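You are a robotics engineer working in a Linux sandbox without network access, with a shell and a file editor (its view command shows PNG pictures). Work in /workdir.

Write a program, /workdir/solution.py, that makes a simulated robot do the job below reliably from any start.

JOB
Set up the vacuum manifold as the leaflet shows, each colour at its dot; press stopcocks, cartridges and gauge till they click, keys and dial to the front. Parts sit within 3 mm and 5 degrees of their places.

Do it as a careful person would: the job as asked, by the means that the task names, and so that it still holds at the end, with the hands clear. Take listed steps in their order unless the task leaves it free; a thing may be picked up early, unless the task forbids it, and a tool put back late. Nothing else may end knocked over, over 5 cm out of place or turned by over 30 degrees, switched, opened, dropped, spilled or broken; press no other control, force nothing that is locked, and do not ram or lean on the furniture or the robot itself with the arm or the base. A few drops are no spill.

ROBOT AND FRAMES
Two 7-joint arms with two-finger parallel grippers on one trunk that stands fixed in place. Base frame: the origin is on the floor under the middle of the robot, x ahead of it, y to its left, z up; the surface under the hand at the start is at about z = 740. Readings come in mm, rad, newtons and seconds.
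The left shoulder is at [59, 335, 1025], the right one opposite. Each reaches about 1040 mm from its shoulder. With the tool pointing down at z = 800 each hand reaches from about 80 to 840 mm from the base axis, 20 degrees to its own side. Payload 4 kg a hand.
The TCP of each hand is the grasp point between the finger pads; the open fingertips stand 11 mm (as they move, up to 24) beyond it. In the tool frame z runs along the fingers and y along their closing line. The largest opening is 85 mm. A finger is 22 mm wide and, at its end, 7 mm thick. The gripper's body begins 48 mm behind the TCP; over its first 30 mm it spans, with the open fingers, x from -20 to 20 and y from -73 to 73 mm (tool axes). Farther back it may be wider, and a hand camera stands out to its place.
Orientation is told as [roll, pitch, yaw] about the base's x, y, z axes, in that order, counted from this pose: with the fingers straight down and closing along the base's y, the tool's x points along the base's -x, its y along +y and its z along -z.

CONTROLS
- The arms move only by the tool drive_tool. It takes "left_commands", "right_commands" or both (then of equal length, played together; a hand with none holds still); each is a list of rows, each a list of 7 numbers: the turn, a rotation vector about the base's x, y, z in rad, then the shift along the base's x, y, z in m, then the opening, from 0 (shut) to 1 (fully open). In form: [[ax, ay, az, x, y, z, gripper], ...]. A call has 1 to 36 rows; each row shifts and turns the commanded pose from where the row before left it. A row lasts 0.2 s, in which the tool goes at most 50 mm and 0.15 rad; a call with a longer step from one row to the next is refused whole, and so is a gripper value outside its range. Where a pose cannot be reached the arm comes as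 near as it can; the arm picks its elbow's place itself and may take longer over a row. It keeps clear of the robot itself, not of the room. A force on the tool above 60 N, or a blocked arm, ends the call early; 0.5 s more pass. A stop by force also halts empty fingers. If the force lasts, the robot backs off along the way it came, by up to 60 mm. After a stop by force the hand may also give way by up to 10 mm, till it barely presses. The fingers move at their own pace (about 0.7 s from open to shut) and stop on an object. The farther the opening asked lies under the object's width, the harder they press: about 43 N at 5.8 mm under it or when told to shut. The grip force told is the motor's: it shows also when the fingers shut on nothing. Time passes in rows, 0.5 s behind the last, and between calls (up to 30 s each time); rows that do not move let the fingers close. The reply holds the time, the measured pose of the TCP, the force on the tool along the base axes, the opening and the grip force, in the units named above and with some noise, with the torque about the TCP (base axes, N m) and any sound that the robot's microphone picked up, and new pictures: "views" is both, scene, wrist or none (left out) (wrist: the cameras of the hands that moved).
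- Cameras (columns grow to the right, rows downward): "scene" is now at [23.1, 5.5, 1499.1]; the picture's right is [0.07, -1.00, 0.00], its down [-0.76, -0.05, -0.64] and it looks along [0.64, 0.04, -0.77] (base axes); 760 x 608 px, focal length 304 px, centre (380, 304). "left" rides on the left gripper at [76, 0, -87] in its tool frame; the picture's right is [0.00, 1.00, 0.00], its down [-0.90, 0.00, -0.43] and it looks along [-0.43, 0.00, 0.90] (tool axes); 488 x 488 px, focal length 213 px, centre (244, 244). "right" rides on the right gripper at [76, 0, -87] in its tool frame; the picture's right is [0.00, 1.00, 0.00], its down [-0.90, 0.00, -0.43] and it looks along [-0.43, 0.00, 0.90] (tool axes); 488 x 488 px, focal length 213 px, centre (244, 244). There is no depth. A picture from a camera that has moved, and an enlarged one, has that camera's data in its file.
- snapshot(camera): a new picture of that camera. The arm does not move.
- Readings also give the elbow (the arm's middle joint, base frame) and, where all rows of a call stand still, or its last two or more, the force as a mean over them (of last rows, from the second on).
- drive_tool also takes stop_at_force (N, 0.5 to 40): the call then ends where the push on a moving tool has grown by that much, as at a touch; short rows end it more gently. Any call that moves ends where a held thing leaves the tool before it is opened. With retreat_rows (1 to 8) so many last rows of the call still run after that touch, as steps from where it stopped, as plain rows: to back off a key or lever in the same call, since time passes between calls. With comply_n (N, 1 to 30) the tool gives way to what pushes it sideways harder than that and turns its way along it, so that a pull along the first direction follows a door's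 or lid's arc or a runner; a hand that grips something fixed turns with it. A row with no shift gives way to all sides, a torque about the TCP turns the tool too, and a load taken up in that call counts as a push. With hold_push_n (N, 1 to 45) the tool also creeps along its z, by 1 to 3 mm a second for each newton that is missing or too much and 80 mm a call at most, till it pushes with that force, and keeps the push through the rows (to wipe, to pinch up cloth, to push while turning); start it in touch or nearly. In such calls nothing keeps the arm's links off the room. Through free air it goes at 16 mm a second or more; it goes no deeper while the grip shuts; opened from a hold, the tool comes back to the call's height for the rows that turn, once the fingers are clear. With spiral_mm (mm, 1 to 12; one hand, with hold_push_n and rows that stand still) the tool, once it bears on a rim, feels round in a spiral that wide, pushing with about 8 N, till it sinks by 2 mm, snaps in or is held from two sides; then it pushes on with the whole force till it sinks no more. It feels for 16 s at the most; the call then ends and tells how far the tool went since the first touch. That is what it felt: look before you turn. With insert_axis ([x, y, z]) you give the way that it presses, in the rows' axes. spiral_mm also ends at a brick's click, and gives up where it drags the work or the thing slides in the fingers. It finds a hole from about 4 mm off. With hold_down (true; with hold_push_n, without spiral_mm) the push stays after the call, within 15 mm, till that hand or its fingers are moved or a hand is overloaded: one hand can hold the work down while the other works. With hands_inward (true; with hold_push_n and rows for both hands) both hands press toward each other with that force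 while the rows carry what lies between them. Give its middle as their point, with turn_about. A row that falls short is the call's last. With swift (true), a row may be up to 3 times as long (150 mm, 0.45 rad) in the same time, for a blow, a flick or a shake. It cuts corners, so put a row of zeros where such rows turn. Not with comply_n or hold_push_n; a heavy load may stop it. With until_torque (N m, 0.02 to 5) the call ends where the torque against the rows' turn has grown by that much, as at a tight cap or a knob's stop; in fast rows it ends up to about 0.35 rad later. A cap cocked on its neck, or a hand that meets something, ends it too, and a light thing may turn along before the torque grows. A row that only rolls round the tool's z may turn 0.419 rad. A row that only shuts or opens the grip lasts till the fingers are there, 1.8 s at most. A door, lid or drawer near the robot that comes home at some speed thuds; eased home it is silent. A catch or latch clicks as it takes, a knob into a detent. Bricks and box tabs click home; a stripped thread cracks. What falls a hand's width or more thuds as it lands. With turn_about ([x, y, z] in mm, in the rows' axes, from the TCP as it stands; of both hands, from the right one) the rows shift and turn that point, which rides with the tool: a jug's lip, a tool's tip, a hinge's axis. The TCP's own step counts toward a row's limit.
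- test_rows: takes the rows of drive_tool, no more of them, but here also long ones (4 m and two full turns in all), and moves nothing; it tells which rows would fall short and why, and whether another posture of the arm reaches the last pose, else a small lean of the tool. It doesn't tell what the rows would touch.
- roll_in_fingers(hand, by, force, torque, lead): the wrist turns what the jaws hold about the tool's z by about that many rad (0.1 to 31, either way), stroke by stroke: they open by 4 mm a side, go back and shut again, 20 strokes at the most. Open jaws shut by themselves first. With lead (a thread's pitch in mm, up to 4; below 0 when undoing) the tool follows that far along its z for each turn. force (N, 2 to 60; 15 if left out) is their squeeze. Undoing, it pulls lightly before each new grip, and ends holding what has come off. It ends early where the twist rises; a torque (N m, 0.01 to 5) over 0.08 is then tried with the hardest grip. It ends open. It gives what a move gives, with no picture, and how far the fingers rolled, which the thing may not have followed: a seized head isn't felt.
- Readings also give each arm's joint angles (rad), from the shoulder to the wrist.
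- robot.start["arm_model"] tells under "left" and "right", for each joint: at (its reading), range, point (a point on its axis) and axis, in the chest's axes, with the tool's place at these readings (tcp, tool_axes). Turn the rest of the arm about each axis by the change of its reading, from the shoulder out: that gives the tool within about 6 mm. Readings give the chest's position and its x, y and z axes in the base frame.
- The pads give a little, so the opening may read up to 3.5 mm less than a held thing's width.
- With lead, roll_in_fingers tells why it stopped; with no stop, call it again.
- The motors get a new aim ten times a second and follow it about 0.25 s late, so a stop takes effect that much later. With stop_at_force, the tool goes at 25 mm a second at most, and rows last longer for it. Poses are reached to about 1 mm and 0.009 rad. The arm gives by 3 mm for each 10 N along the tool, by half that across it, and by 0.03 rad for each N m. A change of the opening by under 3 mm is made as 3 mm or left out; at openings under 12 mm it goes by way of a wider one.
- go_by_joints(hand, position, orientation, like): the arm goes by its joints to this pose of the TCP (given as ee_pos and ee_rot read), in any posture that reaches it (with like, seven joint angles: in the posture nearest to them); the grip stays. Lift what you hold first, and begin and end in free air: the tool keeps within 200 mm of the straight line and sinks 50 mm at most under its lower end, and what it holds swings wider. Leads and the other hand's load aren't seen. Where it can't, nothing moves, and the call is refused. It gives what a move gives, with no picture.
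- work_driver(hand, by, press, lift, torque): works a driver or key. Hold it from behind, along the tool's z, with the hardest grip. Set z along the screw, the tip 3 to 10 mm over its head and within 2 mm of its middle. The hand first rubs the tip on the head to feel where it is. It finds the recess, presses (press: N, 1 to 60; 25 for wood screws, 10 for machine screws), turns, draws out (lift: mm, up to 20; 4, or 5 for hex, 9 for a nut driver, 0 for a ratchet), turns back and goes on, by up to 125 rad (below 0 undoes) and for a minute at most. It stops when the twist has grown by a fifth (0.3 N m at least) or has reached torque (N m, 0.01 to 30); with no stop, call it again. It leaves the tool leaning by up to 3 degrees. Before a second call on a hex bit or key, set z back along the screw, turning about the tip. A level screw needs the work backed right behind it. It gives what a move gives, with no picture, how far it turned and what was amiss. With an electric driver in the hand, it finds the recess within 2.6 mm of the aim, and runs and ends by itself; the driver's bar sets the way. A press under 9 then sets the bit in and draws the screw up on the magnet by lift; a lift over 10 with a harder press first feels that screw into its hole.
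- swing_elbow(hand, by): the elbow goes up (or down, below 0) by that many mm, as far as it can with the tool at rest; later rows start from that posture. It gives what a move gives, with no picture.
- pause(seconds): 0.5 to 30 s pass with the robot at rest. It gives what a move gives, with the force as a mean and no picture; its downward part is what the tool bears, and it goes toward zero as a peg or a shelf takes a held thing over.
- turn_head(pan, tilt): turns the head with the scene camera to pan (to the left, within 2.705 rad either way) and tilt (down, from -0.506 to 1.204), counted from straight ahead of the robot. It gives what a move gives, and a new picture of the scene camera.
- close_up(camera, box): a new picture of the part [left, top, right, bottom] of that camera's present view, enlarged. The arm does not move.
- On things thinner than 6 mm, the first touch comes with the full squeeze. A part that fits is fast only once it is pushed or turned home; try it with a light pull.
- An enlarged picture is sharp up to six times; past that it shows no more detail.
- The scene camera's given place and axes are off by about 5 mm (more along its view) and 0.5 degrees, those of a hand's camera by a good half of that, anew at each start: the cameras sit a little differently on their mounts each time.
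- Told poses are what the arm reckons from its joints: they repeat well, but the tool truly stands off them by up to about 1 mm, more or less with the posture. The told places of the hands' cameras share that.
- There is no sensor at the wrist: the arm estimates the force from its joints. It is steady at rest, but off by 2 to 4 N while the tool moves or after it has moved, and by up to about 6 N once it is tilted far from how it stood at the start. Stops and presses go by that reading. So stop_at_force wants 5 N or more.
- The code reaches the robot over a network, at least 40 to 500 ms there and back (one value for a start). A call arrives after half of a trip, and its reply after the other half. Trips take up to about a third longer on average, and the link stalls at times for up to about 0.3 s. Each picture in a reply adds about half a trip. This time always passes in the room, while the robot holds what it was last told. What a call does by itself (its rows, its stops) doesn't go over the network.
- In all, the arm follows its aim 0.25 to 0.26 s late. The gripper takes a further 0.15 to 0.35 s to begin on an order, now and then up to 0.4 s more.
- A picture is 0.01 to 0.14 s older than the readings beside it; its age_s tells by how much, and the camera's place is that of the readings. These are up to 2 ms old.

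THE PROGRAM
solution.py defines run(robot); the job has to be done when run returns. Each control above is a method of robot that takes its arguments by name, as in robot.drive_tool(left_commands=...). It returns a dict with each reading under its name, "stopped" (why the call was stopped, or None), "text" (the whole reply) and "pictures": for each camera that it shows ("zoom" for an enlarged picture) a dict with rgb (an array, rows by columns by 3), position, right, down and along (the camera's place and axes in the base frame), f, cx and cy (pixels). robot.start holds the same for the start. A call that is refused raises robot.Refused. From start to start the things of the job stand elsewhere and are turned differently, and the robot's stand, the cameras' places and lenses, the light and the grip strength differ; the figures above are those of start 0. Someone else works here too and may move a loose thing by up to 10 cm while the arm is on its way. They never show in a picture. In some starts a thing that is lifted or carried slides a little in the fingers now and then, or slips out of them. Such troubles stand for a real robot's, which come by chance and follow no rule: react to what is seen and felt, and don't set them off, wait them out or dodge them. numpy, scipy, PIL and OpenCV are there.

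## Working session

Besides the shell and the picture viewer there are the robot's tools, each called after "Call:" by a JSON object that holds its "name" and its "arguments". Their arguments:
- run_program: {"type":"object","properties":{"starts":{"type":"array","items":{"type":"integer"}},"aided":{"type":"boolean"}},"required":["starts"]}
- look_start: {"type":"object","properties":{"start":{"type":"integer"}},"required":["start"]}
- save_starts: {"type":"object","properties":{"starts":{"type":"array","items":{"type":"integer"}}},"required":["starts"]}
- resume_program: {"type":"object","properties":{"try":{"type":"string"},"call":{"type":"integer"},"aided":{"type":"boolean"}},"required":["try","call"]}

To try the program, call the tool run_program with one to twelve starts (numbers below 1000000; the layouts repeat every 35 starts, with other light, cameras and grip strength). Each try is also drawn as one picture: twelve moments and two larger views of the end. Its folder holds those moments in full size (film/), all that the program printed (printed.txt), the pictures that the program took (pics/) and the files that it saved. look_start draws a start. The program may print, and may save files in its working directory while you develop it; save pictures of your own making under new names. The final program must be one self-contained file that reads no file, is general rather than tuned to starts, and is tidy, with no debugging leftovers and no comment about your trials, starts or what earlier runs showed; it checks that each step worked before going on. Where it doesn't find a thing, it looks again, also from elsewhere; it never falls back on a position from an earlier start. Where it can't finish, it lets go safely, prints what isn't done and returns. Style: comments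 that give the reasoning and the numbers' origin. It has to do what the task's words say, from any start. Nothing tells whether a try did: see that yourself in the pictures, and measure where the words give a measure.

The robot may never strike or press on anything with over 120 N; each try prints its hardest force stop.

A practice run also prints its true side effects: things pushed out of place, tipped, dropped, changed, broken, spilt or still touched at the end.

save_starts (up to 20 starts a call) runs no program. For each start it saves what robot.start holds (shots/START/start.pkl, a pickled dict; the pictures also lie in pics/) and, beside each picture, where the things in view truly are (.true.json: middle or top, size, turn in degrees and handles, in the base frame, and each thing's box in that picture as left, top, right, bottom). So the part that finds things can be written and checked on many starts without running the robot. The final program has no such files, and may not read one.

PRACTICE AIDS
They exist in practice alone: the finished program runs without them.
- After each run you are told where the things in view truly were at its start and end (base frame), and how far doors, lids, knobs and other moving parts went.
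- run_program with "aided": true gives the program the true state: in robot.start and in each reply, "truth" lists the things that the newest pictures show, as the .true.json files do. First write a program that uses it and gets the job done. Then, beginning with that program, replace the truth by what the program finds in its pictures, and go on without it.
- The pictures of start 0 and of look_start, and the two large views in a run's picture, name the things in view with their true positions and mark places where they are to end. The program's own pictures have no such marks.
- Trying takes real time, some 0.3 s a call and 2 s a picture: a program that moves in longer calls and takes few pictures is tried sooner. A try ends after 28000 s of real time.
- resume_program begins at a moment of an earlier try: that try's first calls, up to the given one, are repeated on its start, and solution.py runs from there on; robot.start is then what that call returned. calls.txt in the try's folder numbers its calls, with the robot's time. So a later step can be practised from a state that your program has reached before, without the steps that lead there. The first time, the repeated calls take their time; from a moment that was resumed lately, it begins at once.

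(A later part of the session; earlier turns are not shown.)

```bash
cd /workdir; cat src/f_room.py
```

```text
# ---------------------------------------------------------------------- room

# A thing counts as found from this colour score and this share of its edges on. Right matches
# come to about twice as much; wrong ones fail at least one of the two.
SURE_SCORE, SURE_EDGES = 0.2, 0.45


def around(*things, margin=15):
    """Points that frame these things with some room to spare."""
    return np.vstack([thing.middle + (thing.size / 2 + margin) * np.vstack([np.eye(3), -np.eye(3)])
                      for thing in things])


class Room:
    """Knows where everything is, keeps that up to date, and moves the hands through it."""

    def __init__(self, link):
        self.link = link
        self.hands = [Hand(link, side) for side in ('left', 'right')]
        self.camera, self.table = Camera(shift=6, turn=0.5), WORK_AREA
        self.troubles = []      # with the part now being put in
        self.base, self.plate = Thing('base', base_shape()), Thing('plate', plate_shape())
        self.chamber, self.gauge = Thing('chamber', chamber_shape()), Thing('gauge', gauge_shape())
        self.leaflet = Thing('leaflet', leaflet_shape())
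        self.racks = [Thing('rack', rack_shape(length)) for length in SLOTS]
        self.vials, self.stopcocks, self.cartridges = (
            [Thing(kind, shape(colour), colour) for colour in COLOURS] for kind, shape in (
                ('vial', vial_shape), ('stopcock', stopcock_shape), ('cartridge', cartridge_shape)))
        # In the order in which they are looked for: what is found can't be taken for the rest.
        self.things = [self.base, self.plate, self.leaflet, *self.racks, self.gauge,
                       *self.stopcocks, *self.cartridges, self.chamber, *self.vials]

    # ---- the model

    def solids(self, without=()):
        return union(t.placed for t in self.things if t.known and t not in without)

    def stack(self, thing):
        """The thing with all that stands in it."""
        return [thing] + [t for t in self.things if t.found and t.host and t.host.rests_on(thing)]

    def move(self, thing, to):
        change = to @ inv(thing.at)
        for member in self.stack(thing):
            member.at = change @ member.at

    def whole(self, thing):
        """A stand-in that has the shape of the thing's whole stack."""
        shape = union(t.shape.moved(inv(thing.at) @ t.at) for t in self.stack(thing))
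        return thing.copy(shape)

    def holder(self, thing):
        return next((hand for hand in self.hands if hand.load is thing), None)

    def heights(self, hand=None, without=()):
        """What stands on the table; for a hand that includes the other one at rest."""
        solids = self.solids([hand and hand.load, *without])
        if hand:
            other = self.hands[hand is self.hands[0]]
            solids += other.shape.moved(other.rest)
        return Heights(solids, self.leaflet, self.table)

    def whim(self, count):
        """Random costs, so that what keeps going wrong is tried in another way each time."""
        repeats = len(self.troubles) - len(set(self.troubles))
        return np.random.default_rng(repeats).random(count) * min(2 * repeats, 8)

    # ---- moving

    def clear_height(self, hand, heights, tools, *openings):
        """How far the hand with its load has to rise from these poses to pass over everything."""
        points = np.vstack(hand_skin(round(hand.width), *openings))
        if hand.load:
            points = np.vstack([points, carry(hand.hold, hand.load.shape.skin(6))])
        return heights.lift(carry(tools, points), 15) + 15

    def travel(self, hand, goal, opening=None):
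        """Goes straight up, across at a clear height and straight down. A load is kept as low as
        that allows, so that it doesn't fall far if it slips."""
        other = self.hands[hand is self.hands[0]]
        if goal is not hand.rest and not other.resting:
            self.travel(other, other.rest)
        if hand.flipped:
            hand.unwind()
        way = between(hand.shoulder, hand.at, goal)
        opening = hand.opening if opening is None else opening
        lift = self.clear_height(hand, self.heights(hand), way, opening or round(hand.width))
        need = way[:, 2, 3] + lift
        if need.max() > 1150:
            hand.fail('has no way to go')
        if hand.load:
            need = np.maximum(maximum_filter(need, 3), min(way[[0, -1], 2, 3]))
            way[:, 2, 3] = np.minimum(np.maximum.accumulate(need), np.maximum.accumulate(need[::-1])[::-1])
        else:
            way[:, 2, 3] = np.maximum(way[:, 2, 3], np.max(need[lift > 0], initial=0))
        # The arm rounds corners off, so it waits a row at each.
        step = 30 if hand.load else 45
        rows = hand.rows([hand.at, way[0], way[0]], step)
        hand.opening = opening
        stopped = hand.cross(rows + hand.rows([*way, way[-1], goal], step), self.table[0, 1])
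        if stopped or norm(origin(hand.at) - origin(goal)) > 10:
            hand.fail(f'did not get there ({stopped})')

    def park(self):
        for hand in self.hands:
            if not hand.resting:
                self.travel(hand, hand.rest)

    # ---- looking

    def view(self, hand, points=None):
        picture = hand.picture(points)
        return View(picture, hand.camera, hand.shape.moved(hand.at)).balance(self.solids())

    def overview(self):
        """The table as the head sees it, enlarged four times, put together from six tiles."""
        self.park()
        tiles = [[self.link('close_up', camera='scene', box=[u, v, u + 190, v + 152])['pictures']['zoom']
                  for u in (95, 285, 475)] for v in (170, 322)]
        picture = dict(tiles[0][0], rgb=np.vstack([np.hstack([t['rgb'] for t in row]) for row in tiles]))
        blind = union(hand.shape.moved(hand.at) for hand in self.hands)
        view = View(picture, self.camera, blind).balance(self.solids())
        self.table = table_area(view)
        return view

    def viewpoint(self, hand, thing, attitudes):
        """(cost, tool pose) for a good look at a thing: near, in the clear part of the picture,
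        and from about 40 degrees off the vertical, since a vial's band shows only from the side."""
        middle, reach = thing.middle, 140 + 0.4 * thing.size
        spots = np.vstack([grid(middle + height * Z, 150, 50) for height in (60, 100, 140, 180)])
        tools = (pose(spots)[:, None] @ attitudes).reshape(-1, 4, 4)
        eyes = tools @ hand.eye
        sight = middle - origin(eyes)
        right, down, along = (dot(sight, eyes[:, :3, i]) for i in range(3))
        slant = np.arccos(-unit(sight)[:, 2])
        along = np.maximum(along, 1)
        cost = (strain(hand.shoulder, tools) + ((norm(sight) - reach) / 50) ** 2
                + ((slant - rad(38)) / rad(8 if thing.kind == 'vial' else 14)) ** 2
                + (right / along / 0.4) ** 2 + ((down / along + 0.2) / 0.25) ** 2 + self.whim(len(tools)))
        if thing.kind == 'stopcock':        # the key's direction shows best from the front or back
            cost += 10 * (unit(sight) @ thing.at[:3, 0]) ** 2
        heights, skin = self.heights(hand), thing.placed.skin(thing.size / 8)
        others = self.solids([hand.load, *self.stack(thing)])
        load = hand.load.shape.moved(hand.hold) if hand.load else union([])
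        best = np.inf, None
        for i in np.argsort(cost)[:80]:
            if cost[i] >= best[0]:
                break
            if (self.clear_height(hand, heights, tools[i], hand.FULL_WIDTH) <= 0
                    and not heights.crowding(tools[i], (hand.FULL_WIDTH,)) > 1):
                rays = skin - origin(eyes[i])
                screens = others + load.moved(tools[i])
                hidden = screens.cast(origin(eyes[i]), unit(rays))[0] < norm(rays) - 3
                best = min(best, (cost[i] + 8 * hidden.mean(), tools[i]), key=lambda b: b[0])
        return best

    def look_at(self, thing, hand=None, twists=(-60, 0, 60)):
        """Takes a hand to where it sees the thing well; gives that hand."""
        options = []
        for hand in [hand] if hand else self.hands:
            outward = spin(np.arctan2(*(thing.middle - hand.shoulder)[1::-1]))
            attitudes = np.array([outward @ spin(rad(lean), Y) @ spin(rad(180 + twist)) @ DOWN
                                  for lean in (15, 0, -15, -30, -45) for twist in twists])
            options.append((*self.viewpoint(hand, thing, attitudes), hand))
        _, tool, hand = min(options, key=lambda o: o[0] + 2 * o[2].resting + o[2].handicap)
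        if tool is None:
            raise Trouble(f'there is no view of the {thing.name}')
        self.travel(hand, tool)
        return hand

    def trial(self, view, thing, motions, reach):
        """(share of edges found, pose) of a fit that starts up to `reach` mm off."""
        # A rack's shadow looks much like the rack, so what stands in it is measured with it.
        copy, own = (self.whole(thing), self.stack(thing)) if thing in self.racks else (thing.copy(), [thing])
        span = int(np.clip(reach * view.scale(thing.middle), 4, 30))
        shares = fit([view], {copy: motions}, self.solids(own), (span, span, max(span // 2, 4), 4, 3))
        return shares[copy], copy.at

    def at_height(self, view, thing, reach, slides=(6 * X, 6 * Y), turns=(rad(5) * Z,)):
        """A trial of something whose height is known. Seen from the side, the last millimetre of
        that height would pass for a slide or a swing, so there it is left open during the fit."""
        slant = np.arccos(-unit(thing.middle - origin(view.at))[2])
        play = min(0.3 * np.tan(slant) ** 2, 2) * Z
        share, at = self.trial(view, thing, freedom(thing.at, [*slides, play], turns), reach)
        return share, raised(at, thing.at[2, 3] - at[2, 3])

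    def in_seat(self, view, thing, fast):
        """A trial of a part that has been put in. Unless it is `fast`, a push fit may stand up to
        6 mm proud; it may also lean, which takes a tall one's top out of one fit's reach."""
        leans = [(0, 0, 0)] + [rad(6) * way for way in spin(circle(6))[:, :3, 0] if thing.kind in PUSH_FITS]
        home, trials = thing.at, []
        for proud, lean in itertools.product((0,) if fast else (0, PUSH_FITS[thing.kind] + 1), leans):
            thing.at = home @ pose(proud * Z, lean)
            loose = freedom(thing.at, [0.5 * X, 0.5 * Y, 3 * Z], rad([2 * X, 2 * Y, 5 * Z]))
            trials.append(self.trial(view, thing, loose, reach=4))
        thing.at, best = home, max(share for share, _ in trials)
        return next(trial for trial in trials if trial[0] > best - 0.08)    # ties go to the plainer start

    def measure(self, view, thing, reach, least=SURE_EDGES):
        """Moves the thing to where it fits the view; tells whether it does."""
        share, at = self.at_height(view, thing, reach)
        if share > least:
            self.move(thing, at)
        return share > least

    def spot(self, view, thing, stances, places, step, least=(SURE_SCORE, SURE_EDGES)):
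        """Searches by colours, then fits the edges; tells whether the thing was found."""
        before, labels = thing.at, view.unexplained(self.solids(self.stack(thing)))
        score, at = search(view, labels, self.whole(thing), stances, places, step)
        if score < least[0]:
            return False
        self.move(thing, at)
        found, thing.found = thing.found, True
        if self.measure(view, thing, 2 + thing.size / 30, least[1]):
            return True
        self.move(thing, before)
        thing.found = found
        return False

    def track(self, view, thing, radius):
        """Looks for a thing within this distance of where it was: by its edges alone, which
        also works where it shows only in part, and unless that fits well, by its colours too."""
        share, at = self.at_height(view, thing, min(radius, 3 + thing.size / 60))
        least = 0.33 if thing in self.racks else SURE_EDGES     # a rack's shadow takes one side's edges
        if share < 0.8 and self.spot(view, thing, [attitude(thing.at)], grid(origin(thing.at), radius, 2),
                                     2, least=(0.1, max(share, least))):
            return True
        if share > least:
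            self.move(thing, at)
        return share > least

    def confirm(self, view, thing):
        """Tells from close by whether a thing is still in its place, and measures it if that can
        be done. Only the chamber's end walls tell whether it has been pushed lengthwise; about
        0.6 of their edges show where they are, and up to 0.25 seem to where they are not."""
        if thing is self.chamber:
            ends = thing.copy(thing.shape[1::2])
            loose = freedom(ends.at, [2 * ends.at[:3, 0], ends.at[:3, 1]], [])
            return fit([view], {ends: loose}, self.solids([thing]), (6, 4, 3))[ends] > 0.28
        return not view.shows(thing) or self.track(view, thing, 6)

    def find_key(self, view, stopcock, at, within):
        """This pose of a stopcock, turned by up to `within` to where its key shows. The body fits
        whichever way the small key points, so each turn is rated by the area, in square mm, in
        which the key would explain the picture better than what is behind it. That also goes for
        a shadow, and not for a black key with a sheen, so a sharp outline counts as well."""
        eye, middle, key = origin(view.at), carry(at, 17 * Z), stopcock.shape[-2:]
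        span = np.arange(-21, 21, 0.4) * view.scale(middle)
        square = np.rint(view.pixel(middle) + np.dstack(np.meshgrid(span, span))).astype(int)
        q = np.clip(square, 0, view.size - 1).reshape(-1, 2)
        rays, turns = view.rays(q), np.arange(-within, within + 0.01, rad(2))
        others = self.solids([stopcock]) + view.blind + stopcock.shape[:-2].moved(at)
        depth, behind, _ = view.within(others, q.min(0), q.max(0)).cast(eye, rays)
        covers = np.array([key.moved(at @ spin(turn)).cast(eye, rays)[0] < depth for turn in turns])
        covers &= view.inside(square).ravel()
        shown, masks = covers.any(0), covers.reshape(-1, len(span), len(span))
        areas = 0.4 ** 2 * covers[:, shown] @ view.favour(q[shown], PAINT[stopcock.colour], behind[shown])
        outlines = masks & ~minimum_filter(masks, (1, 3, 3))
        sharp = view.sharpness(q.reshape(square.shape), behind.reshape(masks[0].shape))
        rating = areas + 3 * 0.4 * (outlines * sharp).sum((1, 2))
        if rating.max() < 1.5:      # it is hidden, so it gets the least turn that would hide it
            return at @ spin(turns[(rating - 20 * abs(turns)).argmax()])
        # Of two peaks that are much alike, the nearer one is taken. It is flat, so its middle counts.
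        peak = (rating * (1 - 0.1 * abs(turns))).argmax()
        aside = wrapped(turns - turns[peak])
        weights = np.maximum(rating - 0.8 * rating[peak], 0) * (abs(aside) < rad(15))
        return at @ spin(turns[peak] + np.average(aside, weights=weights))

    def review(self, view):
        """Marks as lost whatever this view shows to be gone from its place. A sheen can wash
        out a thing's colours, so its edges have to be gone as well."""
        for thing in self.things:
            if thing.found and not thing.host and not self.holder(thing) and view.shows(thing):
                labels = view.unexplained(self.solids(self.stack(thing)))
                score, _ = matches(view, labels, self.whole(thing), [attitude(thing.at)],
                                   grid(origin(thing.at), 6, 1.5))[0]
                thing.found = score > -0.2 or self.at_height(view, thing, reach=4)[0] > 0.6

    def find(self, view, thing, least=(SURE_SCORE, SURE_EDGES)):
        """Looks all over the table for a thing that stands on it."""
        step = 3 if thing.small else 6
        places = grid(np.append(self.table.mean(0), TABLE_Z), 800, step)
        stances = spin(np.zeros(1) if thing.kind in ROUND else circle(60))
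        if thing is self.leaflet:       # it only has to be kept clear of, so its colours will do
            places, stances, least = places + 200 * X, spin(rad(np.arange(-120, -59, 3))), (least[0], -1)
        places = places[(in_area(places, self.table) | (thing is self.leaflet))
                        & view.inside(view.pixel(places))]
        if thing is not self.leaflet and self.leaflet.found:
            places = places[self.heights().lift(places[:, None], 2) < 1]
        return len(places) > 0 and self.spot(view, thing, stances, places, step, least)

    def resting_places(self, centre, radius, step, without=()):
        """Spots on the table and on what stands on it, short of the leaflet."""
        heights, places = self.heights(without=without), grid(centre, radius, step)
        places[:, 2] = heights.ground(places)
        return places[(heights.lift(places[:, None], 2) < 1) & (places[:, 2] < TABLE_Z + 110)
                      & in_area(places, self.table)]

    def find_fallen(self, view, thing):
        """Looks for a part that may lie or stand any way round, and on anything."""
        places = self.resting_places(thing.middle, 700, 5)
        places = places[view.inside(view.pixel(places))]
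        if not len(places):
            return
        thing.host = None
        stances = np.vstack([thing.stances(tilt_, 5) for tilt_ in rad([0, 90, 180] if thing.small else [0])])
        score, at = search(view, view.unexplained(self.solids()), thing, stances, places, 5)
        if score < SURE_SCORE:
            return
        # It is measured from close by; right fits have 0.7 of their edges, wrong ones up to 0.6.
        mark = Thing('mark', rod(thing.size / 2, both(7), 'any'), at=pose(carry(at, thing.height / 2 * Z)))
        best = SURE_EDGES
        for twists in ((-60, 0, 60), (-100, 100)):
            if best < 0.7:
                close = self.view(self.look_at(mark, twists=twists), around(mark, margin=30))
                for share, at in self.guesses(close, thing, origin(mark.at)):
                    if share > best:
                        best, thing.at, thing.found = share, at, True

    def guesses(self, view, thing, spot):
        """Yields (share of edges found, pose) for a part near this spot, one for each tilt."""
        others, places = self.solids([thing]), self.resting_places(spot, 30, 3, [thing])
        labels, heights = view.unexplained(others), self.heights(without=[thing])
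        part = Thing(thing.kind, thing.shape, thing.colour)
        for tilt_ in rad([0, 60, 90, 120, 180] if thing.small else [0]):
            score, part.at = search(view, labels, part, part.stances(tilt_, 3), places, 3)
            if score < SURE_SCORE:
                continue
            for spans in ((24, 18, 14), (14, 10, 6), (6, 4, 3)):
                if part.kind == 'stopcock' and spans[0] < 10:
                    part.at = self.find_key(view, thing, part.at, np.pi)
                loose = freedom(part.at, 4 * np.eye(3), rad(10) * np.eye(3), about=part.middle)
                share = fit([view], {part: loose}, others, spans)[part]
            upright = tilt(part.at) < rad(8)
            if upright:
                part.at = pose(carry(part.at, 10 * Z) - 10 * Z) @ spin(heading(part.at))
            # One view tells the distance to 3 mm or so. The part is moved along the line of sight
            # till it touches what is under it; what is beside it doesn't count.
            skin, sight = part.placed.skin(2), part.middle - origin(view.at)
            under = heights.ground(skin + 4.5 * np.array([X, -X, Y, -Y])[:, None]).min(0)
            gap = min((skin[:, 2] - under).min() + part.depths(upright), key=abs)
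            yield share, pose(-gap * (abs(gap) < 8) * sight / sight[2]) @ part.at

    def find_rack(self, view, rack, parts):
        """Finds a rack as it is stocked, and which part is in which slot. It takes three of
        them to make sure of a rack."""
        def slot(x, part):
            return pose((x, 0, RACK_TOP - ENTRY[part.kind]))

        holes = SLOTS[round(rack.size)]
        if not rack.found:
            bare = rack.copy()
            if self.gauge in parts:
                # The long rack is told from the short one, and end from end, by its gauge; not by
                # the dial, which is in shade. The slab counts ten times, to outweigh that end.
                bare.shape += rack.shape[[0] * 9] + gauge_shape('any').moved(slot(holes[-1], self.gauge))
            if not self.find(view, bare, least=(SURE_SCORE, 0)):
                return
            rack.at = bare.at
        labels = view.unexplained(self.solids([rack, *parts]))
        for part in parts:
            part.host = rack
        best = [[matches(view, labels, part, [attitude(rack.at)],
                         grid(origin(rack.at @ slot(x, part)), 15, 1.5), 1)[0] for x in holes]
                for part in parts]
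        scores = np.array([[score for score, _ in row] for row in best])
        pairs = [(i, k) for i, k in zip(*linear_sum_assignment(-scores)) if scores[i, k] > SURE_SCORE]
        if len(pairs) < 3:
            return
        offsets = [origin(best[i][k][1]) - origin(rack.at @ slot(holes[k], parts[i])) for i, k in pairs]
        rack.found = True
        self.move(rack, pose(np.median(offsets, 0)) @ rack.at)
        for i, k in pairs:
            parts[i].home = Seat(rack, slot(holes[k], parts[i]), turns=24)
            parts[i].at, parts[i].found = parts[i].home.at, True
        self.measure(view, rack, reach=5)

    def take_stock(self, view):
        """Looks in this view for all that is not known."""
        stock = dict(zip(self.racks, ([self.gauge, *self.stopcocks], self.cartridges)))
        for thing in self.things:
            if any(part.home is None for part in stock.get(thing, ())):
                self.find_rack(view, thing, stock[thing])
            elif not thing.found:
                if thing.kind not in PUSH_FITS and not (thing.seen and thing.small):
                    self.find(view, thing)
                if thing.seen and not thing.found and thing.kind in ENTRY:
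                    self.find_fallen(view, thing)

    def missing(self, wanted=None):
        return [thing for thing in wanted or self.things if not thing.found]

    def survey(self, wanted=None):
        """Looks for all that is not known: with the head, then from the hands till the wanted
        things are found. Gives the head's view."""
        overview = self.overview()
        self.review(overview)
        self.take_stock(overview)
        sweep = self.table[0] + [(250, 1000), (520, 1000), (520, 690), (250, 690), (250, 380), (520, 380)]
        visited = []
        while self.missing(wanted):
            last = [thing.middle[:2] for thing in self.missing(wanted) if thing.seen]
            spots = [spot for spot in (*last, *sweep) if all(norm(spot - other) > 60 for other in visited)]
            if not spots:
                raise Trouble('not found: ' + ', '.join(thing.name for thing in self.missing(wanted)))
            visited.append(spots[0])
            # Aiming 40 mm over the table keeps the fingers above anything that is not yet known.
            area = Thing('area', rod(130, (0, 1), 'any'), at=pose((*spots[0], TABLE_Z + 40)))
            with carrying_on():
                self.take_stock(self.view(self.look_at(area)))
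        return overview

    def calibrate(self):
        """Works out how the three cameras sit. Seen with a hand turned three ways, the base
        seems to wander by that camera's offset; the fit stops that. Tells whether it worked."""
        views = [self.survey([self.base, self.leaflet])]
        for hand, twist in itertools.product(self.hands, (-75, 0, 75)):
            self.look_at(self.base, hand, [twist])
            views.append(self.view(hand, self.base.placed.corners().reshape(-1, 3)))
        self.park()
        base, rest, leads = self.base.copy(), self.solids([self.base]), []
        for view in views:
            _, base.at = search(view, view.unexplained(rest), base, [attitude(self.base.at)],
                                grid(origin(self.base.at), 30, 2), 2)
            adrift = freedom(base.at, 4 * np.eye(3), rad(0.7) * np.eye(3))
            if fit([view], {base: adrift}, rest, (14, 10, 6, 4))[base] > SURE_EDGES:
                leads.append(edges(view, base, rest, 3))
        base.at, cameras = self.base.at, [self.camera] + [hand.camera for hand in self.hands]
        # What the head saw before it was calibrated is up to 20 mm off.
        for thing in self.things:
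            thing.found, thing.at, thing.host, thing.home = False, np.eye(4), None, None
        # The base's edges lie close side by side, so each view keeps to those that it has matched
        # by itself. The arm is up to 1 mm off in each, so they need agree to 2.5 pixels only.
        level = freedom(base.at, [6 * X, 6 * Y], [rad(5) * Z])
        return len(leads) >= len(views) - 1 and fit(
            views, {base: level}, rest, (60, 15), cameras, leads)[base] > SURE_EDGES
```

```bash
cd /workdir; cat dev/tall.py; ls runs/049_start113/ov runs/049_start113/pics | head -60; head -20 runs/049_start113/log.txt | cut -c1-200; dmesg 2>/dev/null | tail -3
```

```text
import sys; sys.path.insert(0,'/workdir/dev')
from lib import *
import os,time,pickle,re
class Rb: Refused=Exception; start=pickle.load(open('/workdir/shots/0/start.pkl','rb'))
for d in sorted(sum((glob.glob(f'/workdir/runs/{r}*') for r in sys.argv[1:]),[])):
    txt=open(d+'/log.txt').read().split('== survey')[2]
    n=int(re.findall(r'^(\d+) close_up',txt,re.M)[5])
    v,old=saved(os.path.basename(d),n); room=Room(Link(Rb)); room.table=old.table; t0=time.time()
    later=[int(os.path.basename(f)[:3]) for f in sorted(glob.glob(d+'/ov/*.pkl'))]; m=min(k for k in later if k>n)
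    st=pickle.load(open(f'{d}/ov/{m:03d}.pkl','rb'))['things']
    room.take_stock(v)
    e=[(norm(origin(t.at)-origin(at)),t.name) for t,(at,h) in zip(room.things,st) if at is not None and t.found]
    print(os.path.basename(d),f'{time.time()-t0:.0f}s','worst %.1f %s'%max(e),'MISSING'*bool(room.missing()),*[t.name for t in room.missing()],flush=True)
runs/049_start113/ov:
015.jpg
015.pkl
018.jpg
018.pkl
020.jpg
020.pkl
022.jpg
022.pkl
026.jpg
026.pkl
029.jpg
029.pkl
033.jpg
033.pkl
044.jpg
044.pkl

runs/049_start113/pics:
000_left.json
000_left.png
000_right.json
000_right.png
000_scene.json
000_scene.png
012_scene.json
012_scene.png
013_zoom.json
013_zoom.png
014_zoom.json
014_zoom.png
015_zoom.json
015_zoom.png
016_zoom.json
016_zoom.png
017_zoom.json
017_zoom.png
018_zoom.json
018_zoom.png
022_zoom.json
022_zoom.png
025_zoom.json
025_zoom.png
027_zoom.json
027_zoom.png
032_zoom.json
032_zoom.png
036_zoom.json
036_zoom.png
041_zoom.json
041_zoom.png
049_zoom.json
049_zoom.png
050_zoom.json
050_zoom.png
051_zoom.json
051_zoom.png
052_zoom.json
052_zoom.png
053_zoom.json
1 t1 l drive 1 [0. 0. 0.] at [503.1, 206.4, 1002.2] F [-0.5, -0.4, 0.9] w 85.1 0.0
2 t10 l go_by 1 [0 0 0] at [520.1, 201.6, 1000.0] F [0.0, -1.4, 0.7] w 85.1 0.0
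3 t10 r drive 1 [0. 0. 0.] at [521.8, -151.2, 1022.9] F [0.2, 0.4, -0.1] w 85.1 0.1
4 t18 r go_by 1 [0 0 0] at [505.4, -158.2, 999.7] F [-0.6, 1.7, -1.3] w 85.1 0.0
5 t21 l drive 11 [-140.2  358.4    0.2] at [379.2, 560.0, 1000.4] F [2.0, -1.6, 0.3] w 85.1 0.0
6 t23 r drive 3 [-33.7 -95.2   0.1] at [470.8, -253.4, 1000.1] F [-0.7, 0.8, -0.9] w 85.1 0.1
7 t24 r drive 2 [-32.7 -53.5   0.1] at [438.9, -306.9, 1000.1] F [1.6, -0.2, 0.5] w 85.1 0.0
8 t25 r drive 1 [-18.8 -23.3   0. ] at [419.6, -329.8, 1000.0] F [0.8, -0.3, 0.6] w 85.1 0.1
9 turn_head {'pan': 0.14, 'tilt': 0.9}
== calibrate cpu1
== survey cpu1
10 close_up {'camera': 'scene', 'box': [95, 170, 285, 322]}
11 close_up {'camera': 'scene', 'box': [285, 170, 475, 322]}
12 close_up {'camera': 'scene', 'box': [475, 170, 665, 322]}
13 close_up {'camera': 'scene', 'box': [95, 322, 285, 474]}
14 close_up {'camera': 'scene', 'box': [285, 322, 475, 474]}
15 close_up {'camera': 'scene', 'box': [475, 322, 665, 474]}
   search base 29724 0.78 [458.5 195.  740. ]
   fit base q0.96 d [-0.4  0.4 -0. ] [0.  0.  0.2] at [458.1 195.4 740. ] 169.7 | err [-5.7  2.2  0.5] yaw 0.7 tilt 0/0
   search plate 29724 0.72 [680.5 603.  740. ]
```

```bash
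cd /workdir; cat runs/049_start123/printed.txt; grep -n "^==\|trouble\|TROUBLE\|!!" runs/049_start123/log.txt | cut -c1-200 | tail -40; cat dev/debug.py
```

```text
the yellow stopcock does not go to its place held like this
the gauge does not go in
the gauge does not sit right
the manifold is set up
1488:== press cpu171
1498:== check green cartridge cpu171
1519:== push_home green cartridge cpu173
1527:== press cpu174
1539:== check green cartridge cpu174
1553:== install yellow cartridge cpu176
1554:== pick yellow cartridge cpu176
1555:== plan yellow cartridge cpu176
1563:== plan yellow cartridge cpu176
1576:== plan yellow cartridge cpu177
1578:== approach left cpu177
1582:== feel left cpu177
1594:== enter left cpu178
1598:== wiggle cpu178
1601:== press cpu178
1609:== check yellow cartridge cpu178
1623:== install black cartridge cpu179
1624:== pick black cartridge cpu179
1625:== plan black cartridge cpu179
1638:== plan black cartridge cpu182
1654:== plan black cartridge cpu184
1656:== approach right cpu185
1661:== feel right cpu185
1671:== enter right cpu186
1677:== press cpu186
1686:== check black cartridge cpu186
1710:== push_home black cartridge cpu188
1722:== press cpu189
1731:== check black cartridge cpu189
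1745:== install red cartridge cpu191
1746:== pick red cartridge cpu191
1747:== plan red cartridge cpu191
1755:== plan red cartridge cpu191
1767:== plan red cartridge cpu192
1769:== approach left cpu192
1773:== feel left cpu192
1785:== enter left cpu193
1789:== press cpu193
1799:== check red cartridge cpu193
1813:== check plate cpu194


# ---- development hooks
import pickle, time, os, traceback
np.set_printoptions(precision=2, suppress=True, linewidth=220)
_log = open('log.txt', 'w', buffering=1)
_n = [0]
def L(*a): print(*a, file=_log)
_print = print
def print(*a, **k):
    _print(*a, **k)
    if 'file' not in k: _print('>>>', *a, file=_log)
_call = Link.__call__
_truth = []
def _true(t):
    if not _truth: return ''
    things = _truth[0].get('things', _truth[0]) if isinstance(_truth[0], dict) else _truth[0]
    for u in things:
        w = u['name'].split()
        if w[-1] == t.kind and (t.colour is None or w[0] == t.colour):
            e = t.middle - u['centre']
            return f"| err {e.round(1)} yaw {0 if t.kind in ROUND else np.degrees(wrapped(heading(t.at) - rad(u['yaw']))):.1f} tilt {np.degrees(tilt(t.at)):.0f}/{u['tilt']}"
    return ''
def _logged(self, control, **k):
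    _n[0] += 1
    r = _call(self, control, **k)
    side = k.get('hand') or ('left' if 'left_commands' in k else 'right' if 'right_commands' in k else None)
    if side:
        rows = np.array(k.get(side + '_commands', [[0] * 7]))
        extra = [l for l in r['text'].split('\n') if l and not l.startswith(('left', 'right', 'chest', 'head', 'clock'))]
        L(_n[0], f"t{r['clock']:.0f}", side[0], control[:5], len(rows), (rows[:, 3:6].sum(0) * 1000).round(1), 'at', (np.array(r[side + '_ee_pos']) + (_room[0].hands[side == 'right'].bias if _room else 0)).round(1).tolist(), 'F', r[side + '_contact_force'], 'w', r[side + '_grip_width'], r[side + '_grip_force'], *( ['q', r[side + '_joint angles']] if len(rows) > 12 else []), *(['ELBOW', r['right_elbow'][1]] if r['right_elbow'][1] < -380 else []), *extra)
    else: L(_n[0], control, k)
    if 'truth' in r and r.get('pictures'): _truth[:] = [r['truth']]
    return r
Link.__call__ = _logged
_fit = fit
os.makedirs('ov', exist_ok=True)
_k = [0]
def fit(views, loose, others, spans, cameras=(), leads=()):
    before = {t: t.at for t in loose}
    q = _fit(views, loose, others, spans, cameras, leads)
    for t in loose:
        L('   fit', t.name, f'q{q[t]:.2f}', 'd', (origin(t.at) - origin(before[t])).round(1), np.degrees(rotvec(t.at @ inv(before[t]))).round(1), 'at', origin(t.at).round(1), np.degrees(heading(t.at)).round(1), _true(t))
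    for c in cameras: L('   mount', origin(c.mount), np.degrees(rotvec(c.mount)))
    if len(views) == 1:
        v = views[0]
        if not hasattr(v, 'canvas'): v.canvas = np.clip(v.rgb[..., ::-1], 0, 255).astype(np.uint8).copy(); v.number = _n[0]
        for t in loose:
            P = carry(t.at, edges(v, t, others, 3).points)
            for p in v.pixel(P): cv2.circle(v.canvas, tuple(np.round(p).astype(int).tolist()), 1, (255, 0, 255) if q[t] > SURE_EDGES else (0, 0, 255), -1)
        cv2.imwrite(f'ov/{v.number:03d}.jpg', v.canvas)
    return q
_vinit, _balance, _rinit = View.__init__, View.balance, Room.__init__
_room = []
def _ri(self, link): _rinit(self, link); _room.append(self)
def _vi(self, picture, camera, blind): _vinit(self, picture, camera, blind); self.picture = picture
def _bal(self, scene):
    _balance(self, scene)
    self.canvas = np.clip(self.rgb[..., ::-1], 0, 255).astype(np.uint8).copy(); self.number = _n[0]
    cv2.imwrite(f'ov/{self.number:03d}.jpg', self.canvas)
    room = _room[0]
    pickle.dump(dict(picture=dict(self.picture, rgb=cv2.imencode('.jpg', self.picture['rgb'], [cv2.IMWRITE_JPEG_QUALITY, 97, cv2.IMWRITE_JPEG_SAMPLING_FACTOR, cv2.IMWRITE_JPEG_SAMPLING_FACTOR_444])[1]), mount=self.camera.mount, gain=self.camera.gain, blind=self.blind.fields(),
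                     things=[(t.at if t.found else None, room.things.index(t.host) if t.host else None) for t in room.things], tools=[h.at for h in room.hands], table=room.table), open(f'ov/{self.number:03d}.pkl', 'wb'))
    return self
View.__init__, View.balance, Room.__init__ = _vi, _bal, _ri
_search = search
def search(view, labels, thing, stances, places, step):
    s, at = _search(view, labels, thing, stances, places, step)
    L('   search', thing.name, len(places), f'{s:.2f}', origin(at).round(1))
    return s, at
def _wrap(cls, name):
    f = getattr(cls, name)
    def g(self, *a, **k):
        L(f'== {name}', *[x.name if isinstance(x, Thing) else x.side for x in a if isinstance(x, (Thing, Hand))], f'cpu{time.process_time():.0f}')
        r = f(self, *a, **k)
        if name == 'check': L('   check', round(r[0], 2))
        if name == 'plan' and np.isfinite(r[0].cost): L('   plan', r[0].hand.side, f'cost {r[0].cost:.1f} width {r[0].grip.widths} spot {r[0].grip.spot} lean {np.degrees(tilt(r[0].grasp @ DOWN)):.0f}', 'direct' if r[1] is a[1] else f'relay {origin(r[1].at).round()} tilt {np.degrees(tilt(r[1].at)):.0f}')
        return r
    setattr(cls, name, g)
for _c, _names in ((Job, 'install pick plan shove approach feel enter push_home check'), (Hand, 'press wiggle'), (Room, 'survey calibrate find_fallen')):
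    for _name in _names.split(): _wrap(_c, _name)
_find_key = Room.find_key
def _fk(self, view, stopcock, at, within):
    r = _find_key(self, view, stopcock, at, within)
    c = stopcock.copy(); c.at = r
    L('   key', stopcock.name, 'held' if self.holder(stopcock) else 'in ' + str(stopcock.host and stopcock.host.kind), f'turn {np.degrees(wrapped(heading(r) - heading(at))):.1f} to {np.degrees(heading(r)):.1f}', _true(c))
    return r
Room.find_key = _fk
_on_rim = Job.on_rim
def _rim(self, hand, seat, aside=0):
    t = _on_rim(self, hand, seat, aside); L('   rim', origin(t).round(1)); return t
Job.on_rim = _rim
_run = run
def run(robot):
    try: _run(robot)
    except Exception: print(traceback.format_exc())
```

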